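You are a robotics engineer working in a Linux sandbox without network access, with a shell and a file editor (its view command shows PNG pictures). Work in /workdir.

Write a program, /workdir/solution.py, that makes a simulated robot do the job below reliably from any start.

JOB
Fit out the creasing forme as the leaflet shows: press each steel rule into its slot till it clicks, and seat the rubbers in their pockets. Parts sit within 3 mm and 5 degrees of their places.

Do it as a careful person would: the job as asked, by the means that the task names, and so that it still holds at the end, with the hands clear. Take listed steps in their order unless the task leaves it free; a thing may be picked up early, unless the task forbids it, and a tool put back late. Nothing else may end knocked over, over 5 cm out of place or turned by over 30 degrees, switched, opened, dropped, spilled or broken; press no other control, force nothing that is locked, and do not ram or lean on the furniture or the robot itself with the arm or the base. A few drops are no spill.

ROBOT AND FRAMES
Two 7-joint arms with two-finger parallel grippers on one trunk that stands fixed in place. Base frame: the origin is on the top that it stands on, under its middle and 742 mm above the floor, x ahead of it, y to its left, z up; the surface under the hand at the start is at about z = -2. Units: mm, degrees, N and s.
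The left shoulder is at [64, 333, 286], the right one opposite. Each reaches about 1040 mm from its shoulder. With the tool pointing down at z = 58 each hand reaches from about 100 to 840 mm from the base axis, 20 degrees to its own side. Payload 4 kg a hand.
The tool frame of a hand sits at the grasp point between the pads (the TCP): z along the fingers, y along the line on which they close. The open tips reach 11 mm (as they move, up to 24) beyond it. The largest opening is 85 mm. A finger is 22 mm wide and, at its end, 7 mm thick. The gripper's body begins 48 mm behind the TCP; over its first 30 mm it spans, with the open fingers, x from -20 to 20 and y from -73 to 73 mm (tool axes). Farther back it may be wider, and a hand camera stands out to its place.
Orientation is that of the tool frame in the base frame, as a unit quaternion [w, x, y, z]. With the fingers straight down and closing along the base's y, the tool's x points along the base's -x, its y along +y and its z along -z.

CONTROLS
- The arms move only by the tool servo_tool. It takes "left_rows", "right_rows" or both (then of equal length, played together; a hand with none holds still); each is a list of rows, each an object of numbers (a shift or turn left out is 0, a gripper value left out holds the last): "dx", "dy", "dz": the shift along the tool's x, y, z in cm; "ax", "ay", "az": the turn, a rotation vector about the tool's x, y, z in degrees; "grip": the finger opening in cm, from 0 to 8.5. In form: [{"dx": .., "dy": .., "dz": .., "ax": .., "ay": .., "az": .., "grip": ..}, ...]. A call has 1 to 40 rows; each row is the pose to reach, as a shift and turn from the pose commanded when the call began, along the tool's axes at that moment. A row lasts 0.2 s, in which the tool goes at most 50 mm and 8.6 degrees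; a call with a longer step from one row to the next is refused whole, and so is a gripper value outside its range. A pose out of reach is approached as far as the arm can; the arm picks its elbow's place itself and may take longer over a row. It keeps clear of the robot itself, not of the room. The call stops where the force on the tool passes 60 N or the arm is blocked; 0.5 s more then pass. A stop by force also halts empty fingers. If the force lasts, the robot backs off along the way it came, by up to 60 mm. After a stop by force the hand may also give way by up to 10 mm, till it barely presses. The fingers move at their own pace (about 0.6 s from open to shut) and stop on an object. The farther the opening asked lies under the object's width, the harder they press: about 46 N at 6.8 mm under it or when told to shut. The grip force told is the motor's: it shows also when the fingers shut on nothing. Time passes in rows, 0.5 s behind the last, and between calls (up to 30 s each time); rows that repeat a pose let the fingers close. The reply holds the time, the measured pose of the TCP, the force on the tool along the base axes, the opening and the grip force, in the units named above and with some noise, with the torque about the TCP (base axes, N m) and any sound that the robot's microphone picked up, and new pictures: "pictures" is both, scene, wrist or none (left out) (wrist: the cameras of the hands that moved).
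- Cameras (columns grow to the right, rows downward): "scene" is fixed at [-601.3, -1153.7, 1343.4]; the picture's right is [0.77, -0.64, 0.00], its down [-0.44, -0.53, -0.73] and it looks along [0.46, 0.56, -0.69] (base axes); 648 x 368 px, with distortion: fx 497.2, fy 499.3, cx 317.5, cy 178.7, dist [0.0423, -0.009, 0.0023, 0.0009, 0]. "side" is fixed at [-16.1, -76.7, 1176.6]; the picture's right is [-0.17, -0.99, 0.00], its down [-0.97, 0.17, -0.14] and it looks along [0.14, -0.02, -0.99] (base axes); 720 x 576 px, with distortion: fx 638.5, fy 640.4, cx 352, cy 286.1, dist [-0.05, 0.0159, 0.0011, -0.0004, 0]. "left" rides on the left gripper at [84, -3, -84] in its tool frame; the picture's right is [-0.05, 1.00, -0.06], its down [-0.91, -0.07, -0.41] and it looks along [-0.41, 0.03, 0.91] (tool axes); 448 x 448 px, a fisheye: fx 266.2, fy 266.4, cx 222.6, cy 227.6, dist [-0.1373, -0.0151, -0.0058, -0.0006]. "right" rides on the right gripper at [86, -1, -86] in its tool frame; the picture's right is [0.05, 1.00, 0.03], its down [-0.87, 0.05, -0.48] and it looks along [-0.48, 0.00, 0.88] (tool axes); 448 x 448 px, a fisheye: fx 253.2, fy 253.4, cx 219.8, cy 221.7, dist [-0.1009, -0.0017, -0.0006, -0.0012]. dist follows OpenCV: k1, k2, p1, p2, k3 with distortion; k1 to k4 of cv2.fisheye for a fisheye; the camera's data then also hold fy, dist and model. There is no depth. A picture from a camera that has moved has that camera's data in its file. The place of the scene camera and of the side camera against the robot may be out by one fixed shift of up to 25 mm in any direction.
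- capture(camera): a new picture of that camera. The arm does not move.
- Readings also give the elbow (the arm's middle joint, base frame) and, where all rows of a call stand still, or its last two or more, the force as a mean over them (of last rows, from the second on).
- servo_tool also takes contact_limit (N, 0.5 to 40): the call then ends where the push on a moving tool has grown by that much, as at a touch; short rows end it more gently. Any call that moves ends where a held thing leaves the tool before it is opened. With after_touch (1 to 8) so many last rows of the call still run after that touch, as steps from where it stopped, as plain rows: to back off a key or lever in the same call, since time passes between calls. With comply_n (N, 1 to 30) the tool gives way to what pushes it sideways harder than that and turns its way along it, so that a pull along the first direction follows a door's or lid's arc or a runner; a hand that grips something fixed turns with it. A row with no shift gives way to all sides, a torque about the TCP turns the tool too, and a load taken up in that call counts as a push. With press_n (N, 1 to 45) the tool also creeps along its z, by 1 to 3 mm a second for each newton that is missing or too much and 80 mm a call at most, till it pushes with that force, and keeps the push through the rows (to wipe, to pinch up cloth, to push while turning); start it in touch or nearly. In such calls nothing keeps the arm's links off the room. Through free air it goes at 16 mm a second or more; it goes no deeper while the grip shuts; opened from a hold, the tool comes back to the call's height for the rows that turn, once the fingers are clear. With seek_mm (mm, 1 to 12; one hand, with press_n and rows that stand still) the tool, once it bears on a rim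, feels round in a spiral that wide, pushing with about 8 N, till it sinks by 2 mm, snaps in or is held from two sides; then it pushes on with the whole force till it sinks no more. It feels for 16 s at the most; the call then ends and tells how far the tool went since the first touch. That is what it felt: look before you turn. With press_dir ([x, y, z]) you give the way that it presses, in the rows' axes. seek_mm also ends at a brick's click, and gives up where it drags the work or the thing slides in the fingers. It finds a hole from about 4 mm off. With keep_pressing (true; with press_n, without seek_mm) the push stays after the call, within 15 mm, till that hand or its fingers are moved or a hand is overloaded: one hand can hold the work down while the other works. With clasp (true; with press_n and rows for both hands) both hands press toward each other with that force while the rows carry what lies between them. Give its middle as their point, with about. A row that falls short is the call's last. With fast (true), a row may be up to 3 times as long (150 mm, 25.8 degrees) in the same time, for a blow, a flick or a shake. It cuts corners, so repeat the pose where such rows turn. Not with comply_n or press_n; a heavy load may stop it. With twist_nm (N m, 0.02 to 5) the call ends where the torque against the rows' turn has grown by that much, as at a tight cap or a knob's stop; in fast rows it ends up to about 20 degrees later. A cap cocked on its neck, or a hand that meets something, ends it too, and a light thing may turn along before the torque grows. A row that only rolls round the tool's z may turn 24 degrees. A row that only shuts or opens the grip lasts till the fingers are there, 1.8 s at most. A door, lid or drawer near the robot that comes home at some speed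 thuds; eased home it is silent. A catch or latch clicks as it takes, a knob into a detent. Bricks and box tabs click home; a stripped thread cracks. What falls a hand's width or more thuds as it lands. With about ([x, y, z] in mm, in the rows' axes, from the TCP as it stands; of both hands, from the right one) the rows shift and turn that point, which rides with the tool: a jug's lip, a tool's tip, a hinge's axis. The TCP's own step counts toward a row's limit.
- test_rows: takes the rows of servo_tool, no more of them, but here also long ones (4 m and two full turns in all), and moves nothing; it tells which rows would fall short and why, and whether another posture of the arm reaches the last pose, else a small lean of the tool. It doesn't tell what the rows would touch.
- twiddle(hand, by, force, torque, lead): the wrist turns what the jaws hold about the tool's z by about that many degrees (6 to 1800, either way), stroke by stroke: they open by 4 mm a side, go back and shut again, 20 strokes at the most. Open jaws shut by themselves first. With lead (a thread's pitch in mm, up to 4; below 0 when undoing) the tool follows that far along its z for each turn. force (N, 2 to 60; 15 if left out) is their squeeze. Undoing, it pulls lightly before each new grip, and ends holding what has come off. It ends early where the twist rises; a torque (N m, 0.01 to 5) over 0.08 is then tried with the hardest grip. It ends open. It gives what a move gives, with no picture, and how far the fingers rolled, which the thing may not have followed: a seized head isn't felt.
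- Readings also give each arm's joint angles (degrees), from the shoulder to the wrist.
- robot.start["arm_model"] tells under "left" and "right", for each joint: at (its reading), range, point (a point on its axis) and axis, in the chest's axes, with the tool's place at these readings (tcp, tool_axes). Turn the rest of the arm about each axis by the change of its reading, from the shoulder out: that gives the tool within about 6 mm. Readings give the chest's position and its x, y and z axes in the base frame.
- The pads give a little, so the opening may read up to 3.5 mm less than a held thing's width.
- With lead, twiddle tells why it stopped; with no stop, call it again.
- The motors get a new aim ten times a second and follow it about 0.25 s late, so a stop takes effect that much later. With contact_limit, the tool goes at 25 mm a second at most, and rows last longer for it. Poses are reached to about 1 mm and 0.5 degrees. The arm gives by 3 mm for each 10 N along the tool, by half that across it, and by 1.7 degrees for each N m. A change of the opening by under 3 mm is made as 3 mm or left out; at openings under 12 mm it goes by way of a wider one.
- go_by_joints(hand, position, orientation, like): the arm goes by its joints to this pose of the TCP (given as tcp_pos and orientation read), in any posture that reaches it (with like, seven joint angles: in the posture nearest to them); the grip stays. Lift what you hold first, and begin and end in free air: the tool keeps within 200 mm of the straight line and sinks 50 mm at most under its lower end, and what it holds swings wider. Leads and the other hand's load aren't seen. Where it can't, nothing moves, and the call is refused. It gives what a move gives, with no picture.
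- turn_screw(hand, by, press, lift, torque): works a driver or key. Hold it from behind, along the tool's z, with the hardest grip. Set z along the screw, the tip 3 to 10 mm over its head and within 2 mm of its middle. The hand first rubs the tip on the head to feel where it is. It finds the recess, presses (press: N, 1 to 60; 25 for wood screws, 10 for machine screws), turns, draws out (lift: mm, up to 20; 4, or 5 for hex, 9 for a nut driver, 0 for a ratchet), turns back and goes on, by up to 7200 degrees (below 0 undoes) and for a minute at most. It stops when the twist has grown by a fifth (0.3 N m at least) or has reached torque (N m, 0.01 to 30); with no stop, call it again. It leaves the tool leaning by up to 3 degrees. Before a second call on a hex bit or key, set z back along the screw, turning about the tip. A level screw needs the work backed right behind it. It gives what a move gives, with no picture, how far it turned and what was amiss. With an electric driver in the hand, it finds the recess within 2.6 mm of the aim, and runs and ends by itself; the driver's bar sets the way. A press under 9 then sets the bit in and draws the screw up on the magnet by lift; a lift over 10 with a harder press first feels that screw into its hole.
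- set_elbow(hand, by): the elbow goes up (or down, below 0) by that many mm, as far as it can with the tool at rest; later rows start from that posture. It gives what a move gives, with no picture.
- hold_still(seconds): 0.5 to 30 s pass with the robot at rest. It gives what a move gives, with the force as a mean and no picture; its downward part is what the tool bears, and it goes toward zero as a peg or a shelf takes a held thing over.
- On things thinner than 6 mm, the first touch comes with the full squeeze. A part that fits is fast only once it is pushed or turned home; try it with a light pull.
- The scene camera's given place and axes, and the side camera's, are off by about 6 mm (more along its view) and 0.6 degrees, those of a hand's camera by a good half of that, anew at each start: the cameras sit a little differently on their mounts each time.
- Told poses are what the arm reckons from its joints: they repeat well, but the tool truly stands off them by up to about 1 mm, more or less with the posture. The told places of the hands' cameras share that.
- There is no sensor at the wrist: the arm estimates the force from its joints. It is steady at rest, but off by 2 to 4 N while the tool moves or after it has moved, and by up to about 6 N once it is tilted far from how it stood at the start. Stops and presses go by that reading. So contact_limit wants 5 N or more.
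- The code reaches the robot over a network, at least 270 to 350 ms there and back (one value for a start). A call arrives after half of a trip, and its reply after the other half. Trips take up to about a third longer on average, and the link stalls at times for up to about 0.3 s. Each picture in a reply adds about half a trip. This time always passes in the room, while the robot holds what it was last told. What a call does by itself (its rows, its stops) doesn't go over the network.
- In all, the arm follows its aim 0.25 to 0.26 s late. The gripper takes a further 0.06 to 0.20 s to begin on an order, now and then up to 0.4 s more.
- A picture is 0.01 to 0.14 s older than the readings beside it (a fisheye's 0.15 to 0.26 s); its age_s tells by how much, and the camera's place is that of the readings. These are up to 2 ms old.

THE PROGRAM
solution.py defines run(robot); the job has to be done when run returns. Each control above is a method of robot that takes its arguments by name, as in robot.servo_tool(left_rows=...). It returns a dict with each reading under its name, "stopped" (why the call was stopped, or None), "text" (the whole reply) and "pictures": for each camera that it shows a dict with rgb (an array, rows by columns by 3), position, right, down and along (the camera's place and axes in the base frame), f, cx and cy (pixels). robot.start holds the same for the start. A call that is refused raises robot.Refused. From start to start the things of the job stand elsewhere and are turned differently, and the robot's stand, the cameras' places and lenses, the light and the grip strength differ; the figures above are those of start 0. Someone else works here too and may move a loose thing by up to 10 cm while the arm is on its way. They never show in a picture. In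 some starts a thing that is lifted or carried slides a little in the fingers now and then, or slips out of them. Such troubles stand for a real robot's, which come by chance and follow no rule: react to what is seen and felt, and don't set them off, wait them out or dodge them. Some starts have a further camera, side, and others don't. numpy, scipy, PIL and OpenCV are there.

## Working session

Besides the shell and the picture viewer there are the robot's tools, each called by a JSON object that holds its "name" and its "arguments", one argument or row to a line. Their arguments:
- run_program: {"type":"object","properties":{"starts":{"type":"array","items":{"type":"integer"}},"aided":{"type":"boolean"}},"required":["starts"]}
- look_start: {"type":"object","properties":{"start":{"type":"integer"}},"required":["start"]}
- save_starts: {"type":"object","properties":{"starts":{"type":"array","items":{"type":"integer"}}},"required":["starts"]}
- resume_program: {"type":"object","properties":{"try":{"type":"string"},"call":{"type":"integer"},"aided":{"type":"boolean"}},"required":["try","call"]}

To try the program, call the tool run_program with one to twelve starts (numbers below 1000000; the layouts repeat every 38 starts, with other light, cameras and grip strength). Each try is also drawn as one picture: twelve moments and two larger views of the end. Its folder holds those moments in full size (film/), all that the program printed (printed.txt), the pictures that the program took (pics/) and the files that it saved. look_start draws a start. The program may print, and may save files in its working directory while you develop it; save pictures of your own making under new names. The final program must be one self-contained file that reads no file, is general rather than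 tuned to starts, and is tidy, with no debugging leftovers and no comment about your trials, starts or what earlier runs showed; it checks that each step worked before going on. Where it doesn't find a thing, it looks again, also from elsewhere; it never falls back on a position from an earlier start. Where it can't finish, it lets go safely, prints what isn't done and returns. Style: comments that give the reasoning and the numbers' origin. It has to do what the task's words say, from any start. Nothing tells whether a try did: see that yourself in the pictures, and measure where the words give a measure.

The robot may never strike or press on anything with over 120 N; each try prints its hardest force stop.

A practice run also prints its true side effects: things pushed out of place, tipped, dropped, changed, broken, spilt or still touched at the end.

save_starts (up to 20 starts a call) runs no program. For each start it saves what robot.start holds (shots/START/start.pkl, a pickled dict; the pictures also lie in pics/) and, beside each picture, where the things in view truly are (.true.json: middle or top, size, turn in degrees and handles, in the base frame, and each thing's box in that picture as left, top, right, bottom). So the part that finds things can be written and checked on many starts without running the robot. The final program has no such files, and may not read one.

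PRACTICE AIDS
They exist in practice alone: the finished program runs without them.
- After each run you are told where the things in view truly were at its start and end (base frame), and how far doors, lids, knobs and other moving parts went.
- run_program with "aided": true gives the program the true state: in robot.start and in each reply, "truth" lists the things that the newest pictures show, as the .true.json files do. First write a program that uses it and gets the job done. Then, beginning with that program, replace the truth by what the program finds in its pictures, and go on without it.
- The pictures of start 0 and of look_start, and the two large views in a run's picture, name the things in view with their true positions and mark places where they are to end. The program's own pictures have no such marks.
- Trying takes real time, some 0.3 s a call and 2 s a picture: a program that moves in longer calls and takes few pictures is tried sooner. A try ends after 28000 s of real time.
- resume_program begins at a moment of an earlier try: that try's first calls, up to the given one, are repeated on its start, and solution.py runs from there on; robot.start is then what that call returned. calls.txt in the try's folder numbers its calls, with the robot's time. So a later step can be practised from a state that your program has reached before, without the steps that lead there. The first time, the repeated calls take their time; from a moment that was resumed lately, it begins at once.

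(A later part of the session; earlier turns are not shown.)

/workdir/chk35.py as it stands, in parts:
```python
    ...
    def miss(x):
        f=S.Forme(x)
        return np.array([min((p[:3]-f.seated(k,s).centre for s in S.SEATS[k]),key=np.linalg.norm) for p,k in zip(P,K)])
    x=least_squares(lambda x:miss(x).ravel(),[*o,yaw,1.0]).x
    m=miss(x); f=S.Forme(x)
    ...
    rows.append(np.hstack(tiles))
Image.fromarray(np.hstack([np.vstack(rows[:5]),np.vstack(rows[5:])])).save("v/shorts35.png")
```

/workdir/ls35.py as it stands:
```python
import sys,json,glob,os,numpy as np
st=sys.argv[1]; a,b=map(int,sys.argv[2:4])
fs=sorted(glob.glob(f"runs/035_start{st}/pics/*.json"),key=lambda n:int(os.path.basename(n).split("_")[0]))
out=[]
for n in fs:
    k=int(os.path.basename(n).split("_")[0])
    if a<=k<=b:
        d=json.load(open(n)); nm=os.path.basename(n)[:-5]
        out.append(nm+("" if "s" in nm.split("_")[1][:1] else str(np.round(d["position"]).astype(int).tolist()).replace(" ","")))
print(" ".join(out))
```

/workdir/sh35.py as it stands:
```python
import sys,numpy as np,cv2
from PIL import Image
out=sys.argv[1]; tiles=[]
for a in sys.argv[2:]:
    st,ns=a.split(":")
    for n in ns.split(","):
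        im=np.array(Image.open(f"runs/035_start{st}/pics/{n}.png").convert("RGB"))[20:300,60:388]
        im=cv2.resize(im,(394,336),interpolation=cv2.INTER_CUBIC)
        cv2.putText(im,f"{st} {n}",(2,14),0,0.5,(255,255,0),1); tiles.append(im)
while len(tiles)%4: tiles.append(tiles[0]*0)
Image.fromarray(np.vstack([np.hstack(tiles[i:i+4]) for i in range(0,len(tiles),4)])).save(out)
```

{"name": "run_program", "arguments": {
  "starts": [1001,2002,3003,4004,5005,6006,7007,8008,9009,10010],
  "aided": false
}}

```text
start 1001: the program ran to its end; ended at 1708 s after 691 calls; force stops 0; side effects: none; picture: runs/040_start1001/film.png
truly, at the start (base frame, mm): ejection rubber middle [222.0, 316.0, 2.0], turned -77.0 degrees; ejection rubber middle [131.0, 276.0, 2.0], turned -88.0 degrees; ejection rubber middle [337.0, 329.0, 2.0], turned 122.0 degrees; ejection rubber middle [252.0, 247.0, 2.0], turned -94.0 degrees; ejection rubber middle [328.0, -163.0, 2.0], turned 178.0 degrees; ejection rubber middle [226.0, -199.0, 2.0], turned -110.0 degrees; long creasing rule middle [96.0, 220.0, 12.0], turned 89.0 degrees; long creasing rule middle [95.0, 188.0, 12.0], turned 89.0 degrees; long creasing rule middle [95.0, 155.0, 12.0], turned 89.0 degrees; long creasing rule middle [94.0, 123.0, 12.0], turned 89.0 degrees; medium creasing rule middle [348.0, -276.0, 12.0], turned 70.0 degrees; medium creasing rule middle [381.0, -288.0, 12.0], turned 70.0 degrees; medium creasing rule middle [413.0, -300.0, 12.0], turned 70.0 degrees; medium creasing rule middle [445.0, -312.0, 12.0], turned 70.0 degrees; short creasing rule middle [320.0, -353.0, 12.0], turned 70.0 degrees; short creasing rule middle [352.0, -365.0, 12.0], turned 70.0 degrees
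truly, at the end (base frame, mm): ejection rubber middle [321.0, -38.0, 16.0], turned -87.0 degrees; ejection rubber middle [315.0, 76.0, 16.0], turned -87.0 degrees; ejection rubber middle [318.0, 19.0, 17.0], turned 93.0 degrees; ejection rubber middle [324.0, -96.0, 16.0], turned -87.0 degrees; ejection rubber middle [250.0, -42.0, 16.0], turned -87.0 degrees; ejection rubber middle [386.0, 79.0, 16.0], turned -88.0 degrees; long creasing rule middle [313.0, 110.0, 12.0], turned 93.0 degrees; long creasing rule middle [322.0, -73.0, 12.0], turned 93.0 degrees; long creasing rule middle [319.0, -4.0, 12.0], turned 93.0 degrees; long creasing rule middle [317.0, 42.0, 12.0], turned 93.0 degrees; medium creasing rule middle [273.0, -41.0, 12.0], turned 93.0 degrees; medium creasing rule middle [227.0, -43.0, 12.0], turned 93.0 degrees; medium creasing rule middle [408.0, 81.0, 12.0], turned 93.0 degrees; medium creasing rule middle [363.0, 78.0, 12.0], turned 93.0 degrees; short creasing rule middle [365.0, 21.0, 12.0], turned -87.0 degrees; short creasing rule middle [371.0, -93.0, 12.0], turned 93.0 degrees
Setback with a medium rule: a part slipped as it was lifted
Setback with a short rule: the arm was stopped on its way
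Setback with a short rule: the arm was stopped on its way
Setback with a short rule: a rule is right down without a click, so it is taken to be upside down
Setback with a short rule: the arm was stopped on its way
Setback with a short rule: the arm was stopped on its way
Setback with a short rule: a rule is right down without a click, so it is taken to be upside down
All rules are clicked in and all rubbers seated.

start 2002: the program ran to its end; ended at 981 s after 428 calls; force stops 0; side effects: none; picture: runs/040_start2002/film.png
truly, at the start (base frame, mm): ejection rubber middle [493.0, 330.0, -1.0], turned 170.0 degrees; ejection rubber middle [498.0, 255.0, -1.0], turned 79.0 degrees; ejection rubber middle [378.0, 312.0, -1.0], turned 95.0 degrees; ejection rubber middle [177.0, -378.0, -1.0], turned 81.0 degrees; ejection rubber middle [79.0, -159.0, -1.0], turned 87.0 degrees; ejection rubber middle [85.0, 119.0, -1.0], turned 147.0 degrees; long creasing rule middle [341.0, 239.0, 10.0], turned 81.0 degrees; long creasing rule middle [336.0, 207.0, 10.0], turned 81.0 degrees; long creasing rule middle [331.0, 175.0, 10.0], turned 81.0 degrees; long creasing rule middle [326.0, 143.0, 10.0], turned 81.0 degrees; medium creasing rule middle [372.0, -372.0, 10.0], turned 143.0 degrees; medium creasing rule middle [393.0, -344.0, 10.0], turned 143.0 degrees; medium creasing rule middle [413.0, -317.0, 10.0], turned 143.0 degrees; medium creasing rule middle [434.0, -290.0, 10.0], turned 143.0 degrees; short creasing rule middle [437.0, -421.0, 10.0], turned 143.0 degrees; short creasing rule middle [458.0, -394.0, 10.0], turned 143.0 degrees
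truly, at the end (base frame, mm): ejection rubber middle [353.0, -97.0, 14.0], turned 91.0 degrees; ejection rubber middle [352.0, -39.0, 14.0], turned 91.0 degrees; ejection rubber middle [351.0, 18.0, 14.0], turned 91.0 degrees; ejection rubber middle [354.0, -154.0, 14.0], turned 91.0 degrees; ejection rubber middle [282.0, -98.0, 14.0], turned 91.0 degrees; ejection rubber middle [422.0, 19.0, 14.0], turned 91.0 degrees; long creasing rule middle [350.0, 52.0, 9.0], turned 91.0 degrees; long creasing rule middle [351.0, -17.0, 9.0], turned 91.0 degrees; long creasing rule middle [352.0, -63.0, 9.0], turned 91.0 degrees; long creasing rule middle [353.0, -131.0, 9.0], turned 91.0 degrees; medium creasing rule middle [259.0, -98.0, 9.0], turned -89.0 degrees; medium creasing rule middle [305.0, -98.0, 9.0], turned -89.0 degrees; medium creasing rule middle [444.0, 19.0, 9.0], turned 91.0 degrees; medium creasing rule middle [399.0, 18.0, 9.0], turned 91.0 degrees; short creasing rule middle [304.0, -40.0, 9.0], turned -89.0 degrees; short creasing rule middle [306.0, -155.0, 9.0], turned -89.0 degrees
All rules are clicked in and all rubbers seated.

start 3003: the program ran to its end; ended at 1069 s after 453 calls; force stops 0; side effects: none; picture: runs/040_start3003/film.png
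truly, at the start (base frame, mm): ejection rubber middle [197.0, -157.0, 0.0], turned -13.0 degrees; ejection rubber middle [629.0, 252.0, 0.0], turned 160.0 degrees; ejection rubber middle [523.0, 289.0, 0.0], turned 54.0 degrees; ejection rubber middle [198.0, 228.0, 0.0], turned -123.0 degrees; ejection rubber middle [348.0, 431.0, 0.0], turned -170.0 degrees; ejection rubber middle [146.0, -60.0, 0.0], turned 145.0 degrees; long creasing rule middle [338.0, 373.0, 10.0], turned 84.0 degrees; long creasing rule middle [334.0, 341.0, 10.0], turned 84.0 degrees; long creasing rule middle [331.0, 309.0, 10.0], turned 84.0 degrees; long creasing rule middle [328.0, 277.0, 10.0], turned 84.0 degrees; medium creasing rule middle [306.0, -152.0, 10.0], turned 74.0 degrees; medium creasing rule middle [339.0, -161.0, 10.0], turned 74.0 degrees; medium creasing rule middle [372.0, -171.0, 10.0], turned 74.0 degrees; medium creasing rule middle [405.0, -180.0, 10.0], turned 74.0 degrees; short creasing rule middle [283.0, -231.0, 10.0], turned 74.0 degrees; short creasing rule middle [316.0, -240.0, 10.0], turned 74.0 degrees
truly, at the end (base frame, mm): ejection rubber middle [365.0, 138.0, 14.0], turned 85.0 degrees; ejection rubber middle [351.0, -33.0, 14.0], turned 85.0 degrees; ejection rubber middle [355.0, 24.0, 14.0], turned -95.0 degrees; ejection rubber middle [360.0, 81.0, 14.0], turned -94.0 degrees; ejection rubber middle [436.0, 133.0, 14.0], turned 85.0 degrees; ejection rubber middle [285.0, 30.0, 14.0], turned 85.0 degrees; long creasing rule middle [352.0, -10.0, 9.0], turned -95.0 degrees; long creasing rule middle [368.0, 173.0, 9.0], turned 85.0 degrees; long creasing rule middle [362.0, 104.0, 9.0], turned 85.0 degrees; long creasing rule middle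 [358.0, 59.0, 9.0], turned 85.0 degrees; medium creasing rule middle [262.0, 32.0, 9.0], turned 85.0 degrees; medium creasing rule middle [308.0, 28.0, 9.0], turned 85.0 degrees; medium creasing rule middle [412.0, 134.0, 9.0], turned 85.0 degrees; medium creasing rule middle [458.0, 131.0, 9.0], turned 85.0 degrees; short creasing rule middle [313.0, 85.0, 9.0], turned 85.0 degrees; short creasing rule middle [408.0, 77.0, 9.0], turned 85.0 degrees
All rules are clicked in and all rubbers seated.

start 4004: the program ran to its end; ended at 1147 s after 484 calls; force stops 0; side effects: none; picture: runs/040_start4004/film.png
truly, at the start (base frame, mm): ejection rubber middle [608.0, 115.0, 7.0], turned -97.0 degrees; ejection rubber middle [418.0, 93.0, 7.0], turned 42.0 degrees; ejection rubber middle [505.0, 198.0, 7.0], turned 96.0 degrees; ejection rubber middle [327.0, -311.0, 7.0], turned 29.0 degrees; ejection rubber middle [159.0, -103.0, 7.0], turned 36.0 degrees; ejection rubber middle [122.0, 73.0, 7.0], turned 118.0 degrees; long creasing rule middle [292.0, 249.0, 18.0], turned 101.0 degrees; long creasing rule middle [299.0, 215.0, 18.0], turned 101.0 degrees; long creasing rule middle [306.0, 181.0, 18.0], turned 101.0 degrees; long creasing rule middle [312.0, 148.0, 18.0], turned 101.0 degrees; medium creasing rule middle [152.0, -377.0, 18.0], turned 94.0 degrees; medium creasing rule middle [188.0, -374.0, 18.0], turned 94.0 degrees; medium creasing rule middle [225.0, -372.0, 18.0], turned 94.0 degrees; medium creasing rule middle [261.0, -370.0, 18.0], turned 94.0 degrees; short creasing rule middle [158.0, -463.0, 18.0], turned 94.0 degrees; short creasing rule middle [194.0, -461.0, 18.0], turned 94.0 degrees
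truly, at the end (base frame, mm): ejection rubber middle [336.0, -14.0, 22.0], turned -95.0 degrees; ejection rubber middle [318.0, -195.0, 22.0], turned -95.0 degrees; ejection rubber middle [330.0, -75.0, 22.0], turned 85.0 degrees; ejection rubber middle [324.0, -135.0, 22.0], turned 84.0 degrees; ejection rubber middle [250.0, -128.0, 22.0], turned 85.0 degrees; ejection rubber middle [410.0, -21.0, 22.0], turned 86.0 degrees; long creasing rule middle [339.0, 22.0, 17.0], turned 85.0 degrees; long creasing rule middle [332.0, -50.0, 17.0], turned 85.0 degrees; long creasing rule middle [328.0, -99.0, 17.0], turned 85.0 degrees; long creasing rule middle [321.0, -171.0, 17.0], turned 85.0 degrees; medium creasing rule middle [386.0, -19.0, 17.0], turned 85.0 degrees; medium creasing rule middle [274.0, -130.0, 17.0], turned 85.0 degrees; medium creasing rule middle [226.0, -126.0, 17.0], turned 84.0 degrees; medium creasing rule middle [434.0, -23.0, 17.0], turned 85.0 degrees; short creasing rule middle [380.0, -79.0, 17.0], turned 85.0 degrees; short creasing rule middle [279.0, -70.0, 17.0], turned -95.0 degrees
Setback with a medium rule: a part isn't seen where it was
All rules are clicked in and all rubbers seated.

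start 5005: the program ran to its end; ended at 1200 s after 506 calls; force stops 0; side effects: none; picture: runs/040_start5005/film.png
truly, at the start (base frame, mm): ejection rubber middle [424.0, 247.0, 7.0], turned -61.0 degrees; ejection rubber middle [453.0, 301.0, 7.0], turned -83.0 degrees; ejection rubber middle [210.0, 208.0, 7.0], turned 32.0 degrees; ejection rubber middle [565.0, -264.0, 7.0], turned 42.0 degrees; ejection rubber middle [206.0, 379.0, 7.0], turned -30.0 degrees; ejection rubber middle [439.0, -311.0, 7.0], turned -16.0 degrees; long creasing rule middle [246.0, -258.0, 17.0], turned 78.0 degrees; long creasing rule middle [240.0, -290.0, 17.0], turned 78.0 degrees; long creasing rule middle [233.0, -321.0, 17.0], turned 78.0 degrees; long creasing rule middle [227.0, -353.0, 17.0], turned 78.0 degrees; medium creasing rule middle [274.0, 351.0, 17.0], turned 77.0 degrees; medium creasing rule middle [307.0, 343.0, 17.0], turned 77.0 degrees; medium creasing rule middle [340.0, 335.0, 17.0], turned 77.0 degrees; medium creasing rule middle [374.0, 327.0, 17.0], turned 77.0 degrees; short creasing rule middle [255.0, 271.0, 17.0], turned 77.0 degrees; short creasing rule middle [288.0, 263.0, 17.0], turned 77.0 degrees
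truly, at the end (base frame, mm): ejection rubber middle [346.0, 84.0, 21.0], turned -95.0 degrees; ejection rubber middle [336.0, -30.0, 21.0], turned -94.0 degrees; ejection rubber middle [342.0, 27.0, 22.0], turned -94.0 degrees; ejection rubber middle [331.0, -86.0, 21.0], turned 85.0 degrees; ejection rubber middle [416.0, 78.0, 21.0], turned -95.0 degrees; ejection rubber middle [266.0, -24.0, 21.0], turned 85.0 degrees; long creasing rule middle [349.0, 118.0, 17.0], turned 85.0 degrees; long creasing rule middle [343.0, 50.0, 17.0], turned 85.0 degrees; long creasing rule middle [339.0, 5.0, 17.0], turned 85.0 degrees; long creasing rule middle [334.0, -63.0, 17.0], turned 85.0 degrees; medium creasing rule middle [244.0, -22.0, 17.0], turned -95.0 degrees; medium creasing rule middle [439.0, 76.0, 17.0], turned 85.0 degrees; medium creasing rule middle [393.0, 80.0, 17.0], turned 85.0 degrees; medium creasing rule middle [289.0, -25.0, 17.0], turned -95.0 degrees; short creasing rule middle [379.0, -90.0, 17.0], turned 85.0 degrees; short creasing rule middle [294.0, 31.0, 17.0], turned 85.0 degrees
Setback with a red rubber: the fingers missed a part
All rules are clicked in and all rubbers seated.

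start 6006: the program ran to its end; ended at 1284 s after 517 calls; force stops 0; side effects: none; picture: runs/040_start6006/film.png
truly, at the start (base frame, mm): ejection rubber middle [42.0, -183.0, 7.0], turned -18.0 degrees; ejection rubber middle [169.0, -57.0, 7.0], turned 84.0 degrees; ejection rubber middle [338.0, 207.0, 7.0], turned 103.0 degrees; ejection rubber middle [940.0, -147.0, 7.0], turned -20.0 degrees; ejection rubber middle [347.0, 61.0, 7.0], turned 65.0 degrees; ejection rubber middle [696.0, -120.0, 7.0], turned -80.0 degrees; long creasing rule middle [751.0, -224.0, 17.0], turned -160.0 degrees; long creasing rule middle [781.0, -213.0, 17.0], turned -160.0 degrees; long creasing rule middle [812.0, -202.0, 17.0], turned -160.0 degrees; long creasing rule middle [842.0, -191.0, 17.0], turned -160.0 degrees; medium creasing rule middle [160.0, -201.0, 17.0], turned 128.0 degrees; medium creasing rule middle [187.0, -180.0, 17.0], turned 128.0 degrees; medium creasing rule middle [214.0, -158.0, 17.0], turned 128.0 degrees; medium creasing rule middle [241.0, -137.0, 17.0], turned 128.0 degrees; short creasing rule middle [211.0, -266.0, 17.0], turned 128.0 degrees; short creasing rule middle [238.0, -244.0, 17.0], turned 128.0 degrees
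truly, at the end (base frame, mm): ejection rubber middle [489.0, -52.0, 21.0], turned -7.0 degrees; ejection rubber middle [432.0, -46.0, 21.0], turned -5.0 degrees; ejection rubber middle [546.0, -58.0, 21.0], turned 174.0 degrees; ejection rubber middle [603.0, -63.0, 21.0], turned -6.0 degrees; ejection rubber middle [439.0, 24.0, 21.0], turned 173.0 degrees; ejection rubber middle [538.0, -128.0, 21.0], turned -7.0 degrees; long creasing rule middle [398.0, -42.0, 17.0], turned 174.0 degrees; long creasing rule middle [466.0, -50.0, 17.0], turned -6.0 degrees; long creasing rule middle [512.0, -54.0, 17.0], turned 174.0 degrees; long creasing rule middle [580.0, -61.0, 17.0], turned 174.0 degrees; medium creasing rule middle [536.0, -151.0, 17.0], turned 174.0 degrees; medium creasing rule middle [541.0, -105.0, 17.0], turned 174.0 degrees; medium creasing rule middle [442.0, 47.0, 17.0], turned 174.0 degrees; medium creasing rule middle [437.0, 1.0, 17.0], turned 174.0 degrees; short creasing rule middle [598.0, -111.0, 17.0], turned 174.0 degrees; short creasing rule middle [484.0, -99.0, 17.0], turned 174.0 degrees
Setback with a red rubber: the fingers missed a part
All rules are clicked in and all rubbers seated.

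start 7007: the program ran to its end; ended at 1145 s after 482 calls; force stops 0; side effects: none; picture: runs/040_start7007/film.png
truly, at the start (base frame, mm): ejection rubber middle [325.0, -349.0, 3.0], turned -17.0 degrees; ejection rubber middle [486.0, 246.0, 3.0], turned 168.0 degrees; ejection rubber middle [364.0, 268.0, 3.0], turned 58.0 degrees; ejection rubber middle [183.0, 111.0, 3.0], turned -46.0 degrees; ejection rubber middle [362.0, -231.0, 3.0], turned 73.0 degrees; ejection rubber middle [329.0, 450.0, 3.0], turned 111.0 degrees; long creasing rule middle [173.0, -177.0, 13.0], turned 86.0 degrees; long creasing rule middle [171.0, -209.0, 13.0], turned 86.0 degrees; long creasing rule middle [169.0, -241.0, 13.0], turned 86.0 degrees; long creasing rule middle [167.0, -273.0, 13.0], turned 86.0 degrees; medium creasing rule middle [183.0, 329.0, 13.0], turned 85.0 degrees; medium creasing rule middle [217.0, 327.0, 13.0], turned 85.0 degrees; medium creasing rule middle [251.0, 324.0, 13.0], turned 85.0 degrees; medium creasing rule middle [285.0, 321.0, 13.0], turned 85.0 degrees; short creasing rule middle [176.0, 248.0, 13.0], turned 85.0 degrees; short creasing rule middle [211.0, 245.0, 13.0], turned 85.0 degrees
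truly, at the end (base frame, mm): ejection rubber middle [323.0, -73.0, 17.0], turned 83.0 degrees; ejection rubber middle [330.0, -17.0, 17.0], turned 83.0 degrees; ejection rubber middle [343.0, 96.0, 17.0], turned 83.0 degrees; ejection rubber middle [336.0, 40.0, 17.0], turned -97.0 degrees; ejection rubber middle [260.0, -8.0, 17.0], turned 83.0 degrees; ejection rubber middle [414.0, 88.0, 17.0], turned 83.0 degrees; long creasing rule middle [348.0, 131.0, 12.0], turned 83.0 degrees; long creasing rule middle [340.0, 63.0, 12.0], turned 83.0 degrees; long creasing rule middle [334.0, 18.0, 12.0], turned 83.0 degrees; long creasing rule middle [326.0, -50.0, 12.0], turned 83.0 degrees; medium creasing rule middle [436.0, 86.0, 12.0], turned 83.0 degrees; medium creasing rule middle [238.0, -5.0, 12.0], turned 83.0 degrees; medium creasing rule middle [283.0, -11.0, 12.0], turned 83.0 degrees; medium creasing rule middle [391.0, 91.0, 12.0], turned 83.0 degrees; short creasing rule middle [384.0, 35.0, 12.0], turned 83.0 degrees; short creasing rule middle [276.0, -67.0, 12.0], turned 83.0 degrees
All rules are clicked in and all rubbers seated.

start 8008: the program ran to its end; ended at 1384 s after 567 calls; force stops 0; side effects: none; picture: runs/040_start8008/film.png
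truly, at the start (base frame, mm): ejection rubber middle [388.0, -222.0, 0.0], turned -115.0 degrees; ejection rubber middle [540.0, 196.0, 0.0], turned -14.0 degrees; ejection rubber middle [471.0, -204.0, 0.0], turned 42.0 degrees; ejection rubber middle [370.0, 452.0, 0.0], turned -174.0 degrees; ejection rubber middle [453.0, 284.0, 0.0], turned -45.0 degrees; ejection rubber middle [178.0, 23.0, 0.0], turned -172.0 degrees; long creasing rule middle [269.0, 332.0, 12.0], turned 52.0 degrees; long creasing rule middle [248.0, 304.0, 12.0], turned 52.0 degrees; long creasing rule middle [226.0, 276.0, 12.0], turned 52.0 degrees; long creasing rule middle [204.0, 248.0, 12.0], turned 52.0 degrees; medium creasing rule middle [197.0, -238.0, 12.0], turned 104.0 degrees; medium creasing rule middle [234.0, -228.0, 12.0], turned 104.0 degrees; medium creasing rule middle [270.0, -219.0, 12.0], turned 104.0 degrees; medium creasing rule middle [307.0, -210.0, 12.0], turned 104.0 degrees; short creasing rule middle [219.0, -325.0, 12.0], turned 104.0 degrees; short creasing rule middle [256.0, -316.0, 12.0], turned 104.0 degrees
truly, at the end (base frame, mm): ejection rubber middle [362.0, -33.0, 16.0], turned -95.0 degrees; ejection rubber middle [367.0, 30.0, 16.0], turned -95.0 degrees; ejection rubber middle [356.0, -96.0, 16.0], turned 85.0 degrees; ejection rubber middle [372.0, 92.0, 16.0], turned 85.0 degrees; ejection rubber middle [284.0, -26.0, 16.0], turned -95.0 degrees; ejection rubber middle [450.0, 85.0, 16.0], turned -95.0 degrees; long creasing rule middle [369.0, 55.0, 11.0], turned 85.0 degrees; long creasing rule middle [376.0, 130.0, 11.0], turned 85.0 degrees; long creasing rule middle [365.0, 5.0, 11.0], turned 85.0 degrees; long creasing rule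 middle [358.0, -70.0, 11.0], turned 85.0 degrees; medium creasing rule middle [259.0, -23.0, 11.0], turned 85.0 degrees; medium creasing rule middle [425.0, 88.0, 11.0], turned 85.0 degrees; medium creasing rule middle [475.0, 83.0, 11.0], turned 85.0 degrees; medium creasing rule middle [309.0, -28.0, 11.0], turned 85.0 degrees; short creasing rule middle [315.0, 35.0, 11.0], turned 85.0 degrees; short creasing rule middle [303.0, -91.0, 11.0], turned 85.0 degrees
Setback with a short rule: the arm was stopped on its way
Setback with a short rule: the fingers missed a part
All rules are clicked in and all rubbers seated.

start 9009: the program ran to its end; ended at 1269 s after 519 calls; force stops 0; side effects: none; picture: runs/040_start9009/film.png
truly, at the start (base frame, mm): ejection rubber middle [607.0, 330.0, 1.0], turned 157.0 degrees; ejection rubber middle [292.0, 452.0, 1.0], turned -115.0 degrees; ejection rubber middle [108.0, 258.0, 1.0], turned 66.0 degrees; ejection rubber middle [400.0, 384.0, 1.0], turned 158.0 degrees; ejection rubber middle [151.0, -198.0, 1.0], turned -60.0 degrees; ejection rubber middle [475.0, -179.0, 1.0], turned -132.0 degrees; long creasing rule middle [300.0, 344.0, 13.0], turned 107.0 degrees; long creasing rule middle [310.0, 309.0, 13.0], turned 107.0 degrees; long creasing rule middle [321.0, 275.0, 13.0], turned 107.0 degrees; long creasing rule middle [331.0, 240.0, 13.0], turned 107.0 degrees; medium creasing rule middle [252.0, -197.0, 13.0], turned 87.0 degrees; medium creasing rule middle [290.0, -199.0, 13.0], turned 87.0 degrees; medium creasing rule middle [328.0, -201.0, 13.0], turned 87.0 degrees; medium creasing rule middle [367.0, -203.0, 13.0], turned 87.0 degrees; short creasing rule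 middle [248.0, -288.0, 13.0], turned 87.0 degrees; short creasing rule middle [286.0, -290.0, 13.0], turned 87.0 degrees
truly, at the end (base frame, mm): ejection rubber middle [347.0, -77.0, 17.0], turned 92.0 degrees; ejection rubber middle [344.0, -14.0, 17.0], turned 92.0 degrees; ejection rubber middle [341.0, 113.0, 17.0], turned 92.0 degrees; ejection rubber middle [342.0, 50.0, 17.0], turned 93.0 degrees; ejection rubber middle [418.0, 116.0, 17.0], turned 93.0 degrees; ejection rubber middle [266.0, -16.0, 17.0], turned 92.0 degrees; long creasing rule middle [339.0, 152.0, 12.0], turned 92.0 degrees; long creasing rule middle [341.0, 75.0, 12.0], turned 92.0 degrees; long creasing rule middle [343.0, 25.0, 12.0], turned 92.0 degrees; long creasing rule middle [346.0, -51.0, 12.0], turned 92.0 degrees; medium creasing rule middle [444.0, 117.0, 12.0], turned 92.0 degrees; medium creasing rule middle [241.0, -17.0, 12.0], turned 92.0 degrees; medium creasing rule middle [393.0, 115.0, 12.0], turned 92.0 degrees; medium creasing rule middle [291.0, -15.0, 12.0], turned 92.0 degrees; short creasing rule middle [289.0, 48.0, 12.0], turned 92.0 degrees; short creasing rule middle [395.0, 52.0, 12.0], turned 92.0 degrees
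Setback with a long rule: a part slipped as it was lifted
Setback with a short rule: a part slipped as it was lifted
Setback with a short rule: a part slipped as it was lifted
All rules are clicked in and all rubbers seated.

start 10010: the program ran to its end; ended at 1242 s after 488 calls; force stops 0; side effects: none; picture: runs/040_start10010/film.png
truly, at the start (base frame, mm): ejection rubber middle [253.0, 448.0, 6.0], turned -85.0 degrees; ejection rubber middle [406.0, -342.0, 6.0], turned 162.0 degrees; ejection rubber middle [126.0, -184.0, 6.0], turned -70.0 degrees; ejection rubber middle [475.0, 277.0, 6.0], turned -38.0 degrees; ejection rubber middle [364.0, 347.0, 6.0], turned 46.0 degrees; ejection rubber middle [402.0, 502.0, 6.0], turned 29.0 degrees; long creasing rule middle [239.0, 398.0, 17.0], turned 98.0 degrees; long creasing rule middle [244.0, 362.0, 17.0], turned 98.0 degrees; long creasing rule middle [249.0, 326.0, 17.0], turned 98.0 degrees; long creasing rule middle [254.0, 290.0, 17.0], turned 98.0 degrees; medium creasing rule middle [212.0, -252.0, 17.0], turned 105.0 degrees; medium creasing rule middle [249.0, -242.0, 17.0], turned 105.0 degrees; medium creasing rule middle [287.0, -232.0, 17.0], turned 105.0 degrees; medium creasing rule middle [324.0, -223.0, 17.0], turned 105.0 degrees; short creasing rule middle [236.0, -341.0, 17.0], turned 105.0 degrees; short creasing rule middle [273.0, -331.0, 17.0], turned 105.0 degrees
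truly, at the end (base frame, mm): ejection rubber middle [290.0, 7.0, 22.0], turned 87.0 degrees; ejection rubber middle [298.0, 135.0, 22.0], turned -94.0 degrees; ejection rubber middle [294.0, 72.0, 22.0], turned -93.0 degrees; ejection rubber middle [287.0, -58.0, 22.0], turned -93.0 degrees; ejection rubber middle [211.0, 11.0, 22.0], turned -93.0 degrees; ejection rubber middle [376.0, 131.0, 22.0], turned -93.0 degrees; long creasing rule middle [288.0, -32.0, 16.0], turned -93.0 degrees; long creasing rule middle [300.0, 174.0, 16.0], turned 87.0 degrees; long creasing rule middle [295.0, 97.0, 16.0], turned 87.0 degrees; long creasing rule middle [293.0, 45.0, 16.0], turned 87.0 degrees; medium creasing rule middle [186.0, 13.0, 16.0], turned 87.0 degrees; medium creasing rule middle [351.0, 132.0, 16.0], turned 87.0 degrees; medium creasing rule middle [237.0, 10.0, 16.0], turned 87.0 degrees; medium creasing rule middle [402.0, 129.0, 16.0], turned 87.0 degrees; short creasing rule middle [240.0, 74.0, 16.0], turned 87.0 degrees; short creasing rule middle [347.0, 68.0, 16.0], turned 87.0 degrees
Setback with a red rubber: the fingers missed a part
All rules are clicked in and all rubbers seated.
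```

```bash
cd /workdir && python3 - <<'E'
s=open("chk35.py").read()
a=s.index("T={"); b=s.index("K=[")
T='''T={1001:"321 -38 16 -87;315 76 16 -87;318 19 17 93;324 -96 16 -87;250 -42 16 -87;386 79 16 -88;313 110 12 93;322 -73 12 93;319 -4 12 93;317 42 12 93;273 -41 12 93;227 -43 12 93;408 81 12 93;363 78 12 93;365 21 12 -87;371 -93 12 93",
2002:"353 -97 14 91;352 -39 14 91;351 18 14 91;354 -154 14 91;282 -98 14 91;422 19 14 91;350 52 9 91;351 -17 9 91;352 -63 9 91;353 -131 9 91;259 -98 9 -89;305 -98 9 -89;444 19 9 91;399 18 9 91;304 -40 9 -89;306 -155 9 -89",
3003:"365 138 14 85;351 -33 14 85;355 24 14 -95;360 81 14 -94;436 133 14 85;285 30 14 85;352 -10 9 -95;368 173 9 85;362 104 9 85;358 59 9 85;262 32 9 85;308 28 9 85;412 134 9 85;458 131 9 85;313 85 9 85;408 77 9 85",
4004:"336 -14 22 -95;318 -195 22 -95;330 -75 22 85;324 -135 22 84;250 -128 22 85;410 -21 22 86;339 22 17 85;332 -50 17 85;328 -99 17 85;321 -171 17 85;386 -19 17 85;274 -130 17 85;226 -126 17 84;434 -23 17 85;380 -79 17 85;279 -70 17 -95",
5005:"346 84 21 -95;336 -30 21 -94;342 27 22 -94;331 -86 21 85;416 78 21 -95;266 -24 21 85;349 118 17 85;343 50 17 85;339 5 17 85;334 -63 17 85;244 -22 17 -95;439 76 17 85;393 80 17 85;289 -25 17 -95;379 -90 17 85;294 31 17 85",
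6006:"489 -52 21 -7;432 -46 21 -5;546 -58 21 174;603 -63 21 -6;439 24 21 173;538 -128 21 -7;398 -42 17 174;466 -50 17 -6;512 -54 17 174;580 -61 17 174;536 -151 17 174;541 -105 17 174;442 47 17 174;437 1 17 174;598 -111 17 174;484 -99 17 174",
7007:"323 -73 17 83;330 -17 17 83;343 96 17 83;336 40 17 -97;260 -8 17 83;414 88 17 83;348 131 12 83;340 63 12 83;334 18 12 83;326 -50 12 83;436 86 12 83;238 -5 12 83;283 -11 12 83;391 91 12 83;384 35 12 83;276 -67 12 83",
8008:"362 -33 16 -95;367 30 16 -95;356 -96 16 85;372 92 16 85;284 -26 16 -95;450 85 16 -95;369 55 11 85;376 130 11 85;365 5 11 85;358 -70 11 85;259 -23 11 85;425 88 11 85;475 83 11 85;309 -28 11 85;315 35 11 85;303 -91 11 85",
9009:"347 -77 17 92;344 -14 17 92;341 113 17 92;342 50 17 93;418 116 17 93;266 -16 17 92;339 152 12 92;341 75 12 92;343 25 12 92;346 -51 12 92;444 117 12 92;241 -17 12 92;393 115 12 92;291 -15 12 92;289 48 12 92;395 52 12 92",
10010:"290 7 22 87;298 135 22 -94;294 72 22 -93;287 -58 22 -93;211 11 22 -93;376 131 22 -93;288 -32 16 -93;300 174 16 87;295 97 16 87;293 45 16 87;186 13 16 87;351 132 16 87;237 10 16 87;402 129 16 87;240 74 16 87;347 68 16 87"}
'''
s=(s[:a]+T+s[b:]).replace("035_","040_").replace("shorts35","shorts40")
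s=s.replace("x=least_squares(lambda x:miss(x).ravel(),[*o,yaw,1.0]).x","x=min((least_squares(lambda x:miss(x).ravel(),[*o,yaw+d,1.0]) for o in P[6:10,:3] for d in (0,180)),key=lambda r:r.cost).x")
open("chk40.py","w").write(s)
E
python3 chk40.py; sed -i 's/035_/040_/' ls35.py sh35.py; python3 ls35.py 1001 200 600; echo; python3 ls35.py 8008 200 450
```

```text
1001 max xy 0.6 z 0.8 yaw 0.8 scale 0.954
2002 max xy 0.6 z 0.1 yaw 0.1 scale 0.955
3003 max xy 0.8 z 0.1 yaw 0.8 scale 0.955
4004 max xy 0.7 z 0.3 yaw 1.3 scale 1.010
5005 max xy 0.8 z 0.7 yaw 0.9 scale 0.948
6006 max xy 0.7 z 0.7 yaw 1.1 scale 0.953
7007 max xy 1.0 z 0.1 yaw 0.1 scale 0.950
8008 max xy 0.8 z 0.4 yaw 0.2 scale 1.048
9009 max xy 1.0 z 0.4 yaw 1.1 scale 1.058
10010 max xy 1.0 z 0.2 yaw 0.8 scale 1.071
201_right[468,-258,196] 209_right[363,136,194] 219_right[409,-218,181] 226_right[226,33,180] 236_right[296,-408,194] 247_right[372,-227,226] 249_right[426,-132,194] 251_right[305,-145,194] 256_right[305,-266,187] 279_left[370,-64,181] 288_left[330,-426,198] 296_left[376,-159,196] 311_right[413,-307,181] 321_right[379,-274,226] 323_right[361,-381,194] 326_right[472,-328,194] 329_right[308,-278,187] 352_left[279,-183,180] 390_left[278,-98,230] 393_left[168,-111,201] 398_left[352,-18,201] 402_left[280,-183,182] 426_right[274,-23,180] 436_right[444,-320,181] 446_right[423,-354,226] 448_right[379,-453,194] 450_right[498,-430,194] 453_right[445,-290,190] 464_right[414,-191,225] 466_right[419,-299,194] 468_right[517,-227,194] 472_right[342,-188,171] 494_left[274,-68,180] 530_left[272,17,230] 532_left[164,38,200] 534_left[336,106,201] 539_left[274,-68,182] 563_right[268,93,179] 572_right[237,276,137] 579_right[421,77,150] 588_right[389,356,179] 596_right[376,18,194]

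204_left[289,-293,180] 212_left[470,6,179] 225_left[252,-303,180] 235_left[420,12,179] 248_left[348,-371,179] 263_right[408,-164,227] 265_right[415,-273,194] 270_right[324,-74,194] 277_right[349,-206,174] 286_right[414,-172,227] 288_right[457,-73,195] 290_right[333,-91,194] 295_right[403,-125,170] 317_left[420,17,207] 346_left[310,-380,180] 353_left[402,-177,179] 365_left[273,-390,180] 373_left[298,-167,179] 385_left[238,-399,180] 395_left[309,-42,179] 405_left[522,-262,163] 413_left[432,-102,179] 425_left[363,527,164] 433_left[449,86,179] 443_left[458,-254,163]
```

View /workdir/v/shorts40.png

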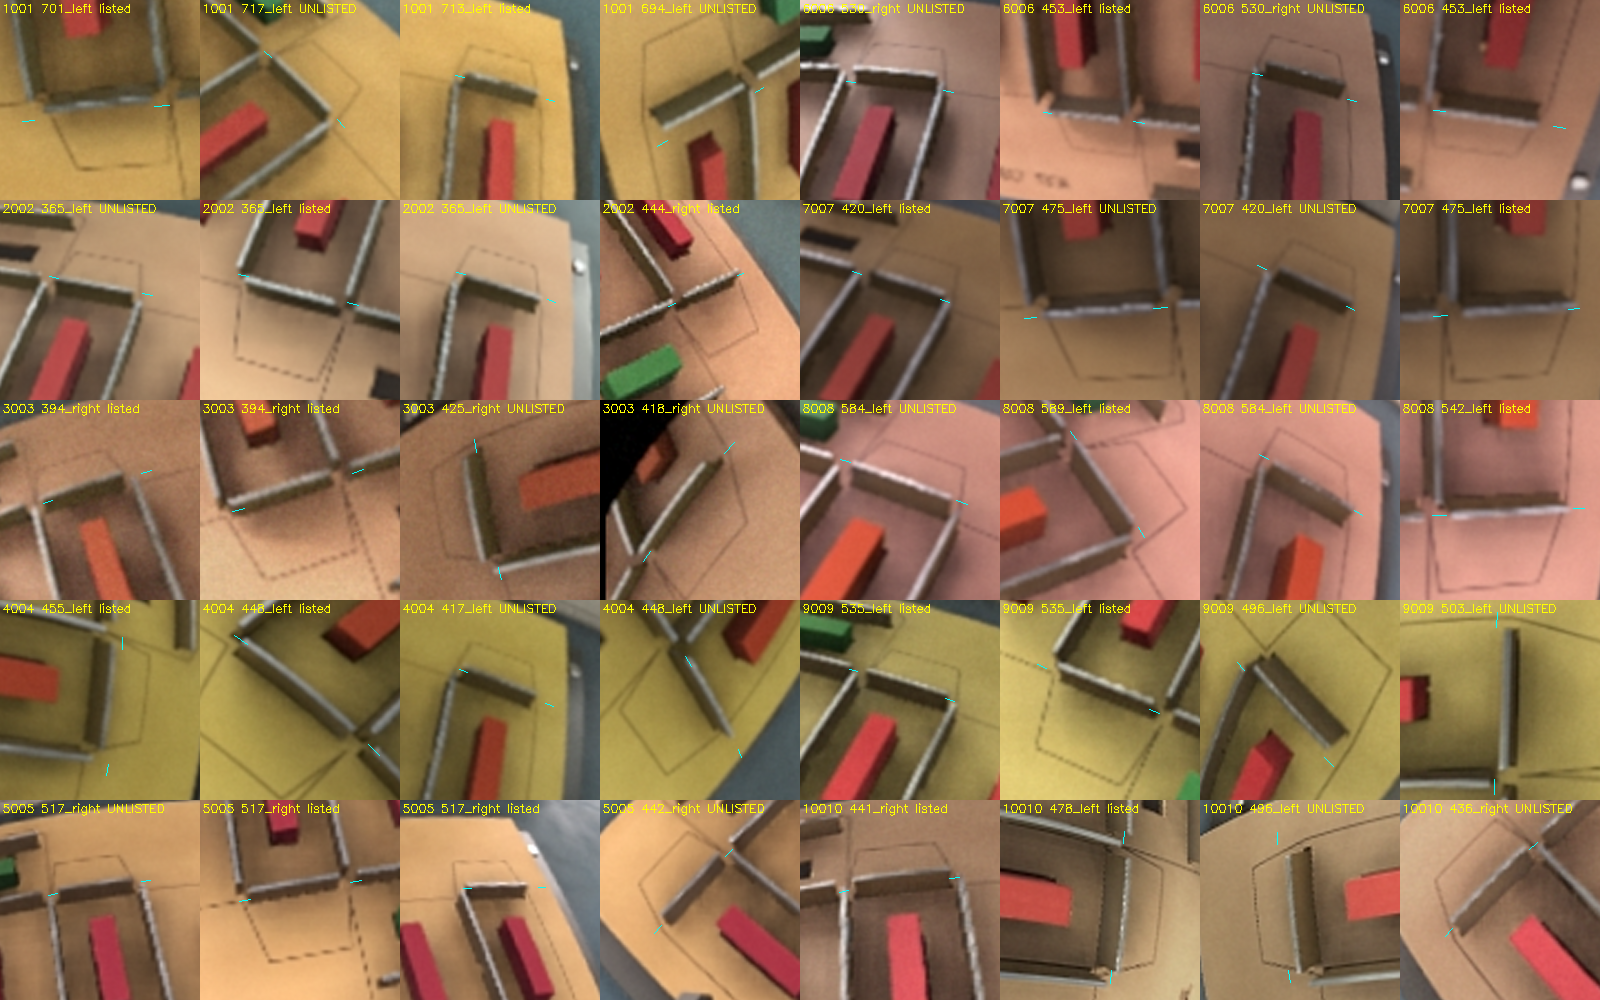

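```bash
cd /workdir && python3 sh35.py v/s40.png 1001:247_right,321_right,446_right,464_right 8008:263_right,277_right,286_right,295_right; md5sum solution.py runs/040_start1001/solution.py final_040.py
```

```text
06acd002425f83eef78a6f0ecad33438  solution.py
06acd002425f83eef78a6f0ecad33438  runs/040_start1001/solution.py
06acd002425f83eef78a6f0ecad33438  final_040.py
```

View /workdir/v/s40.png

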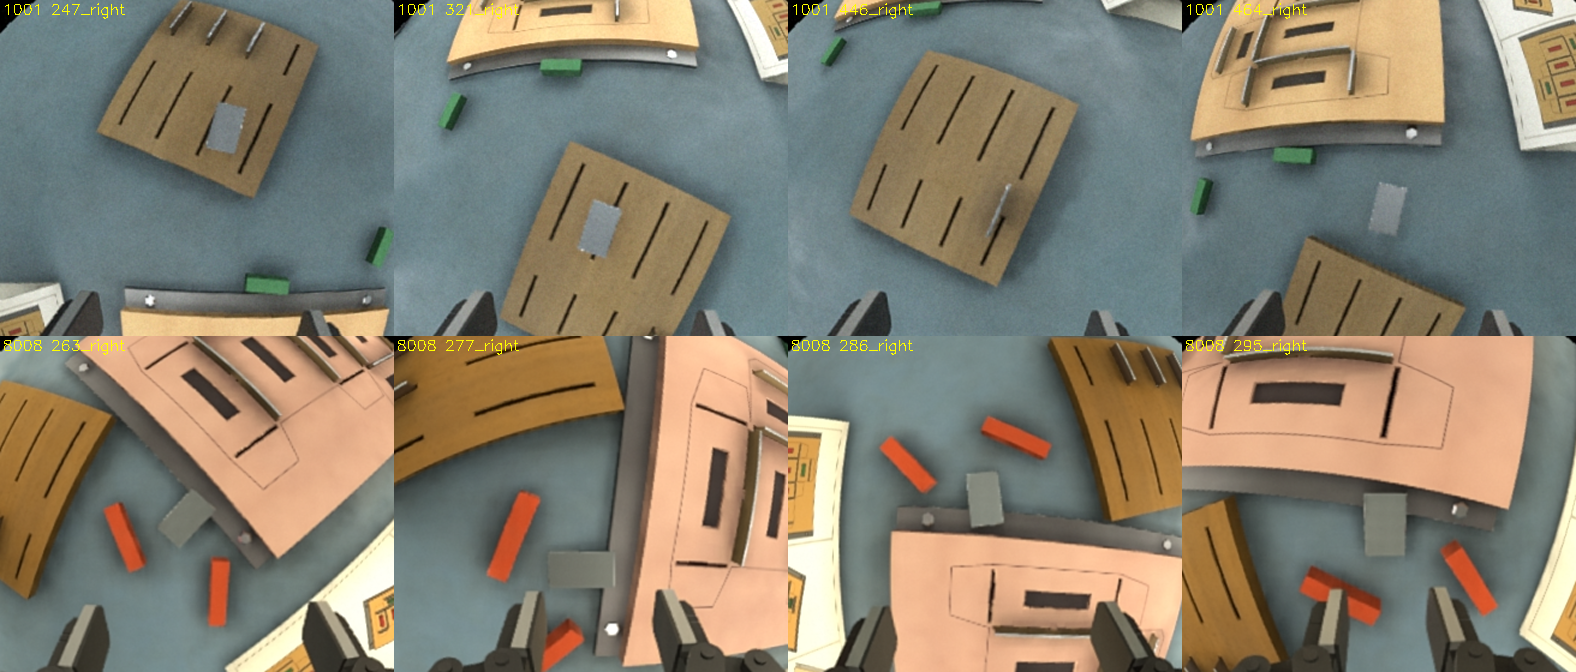

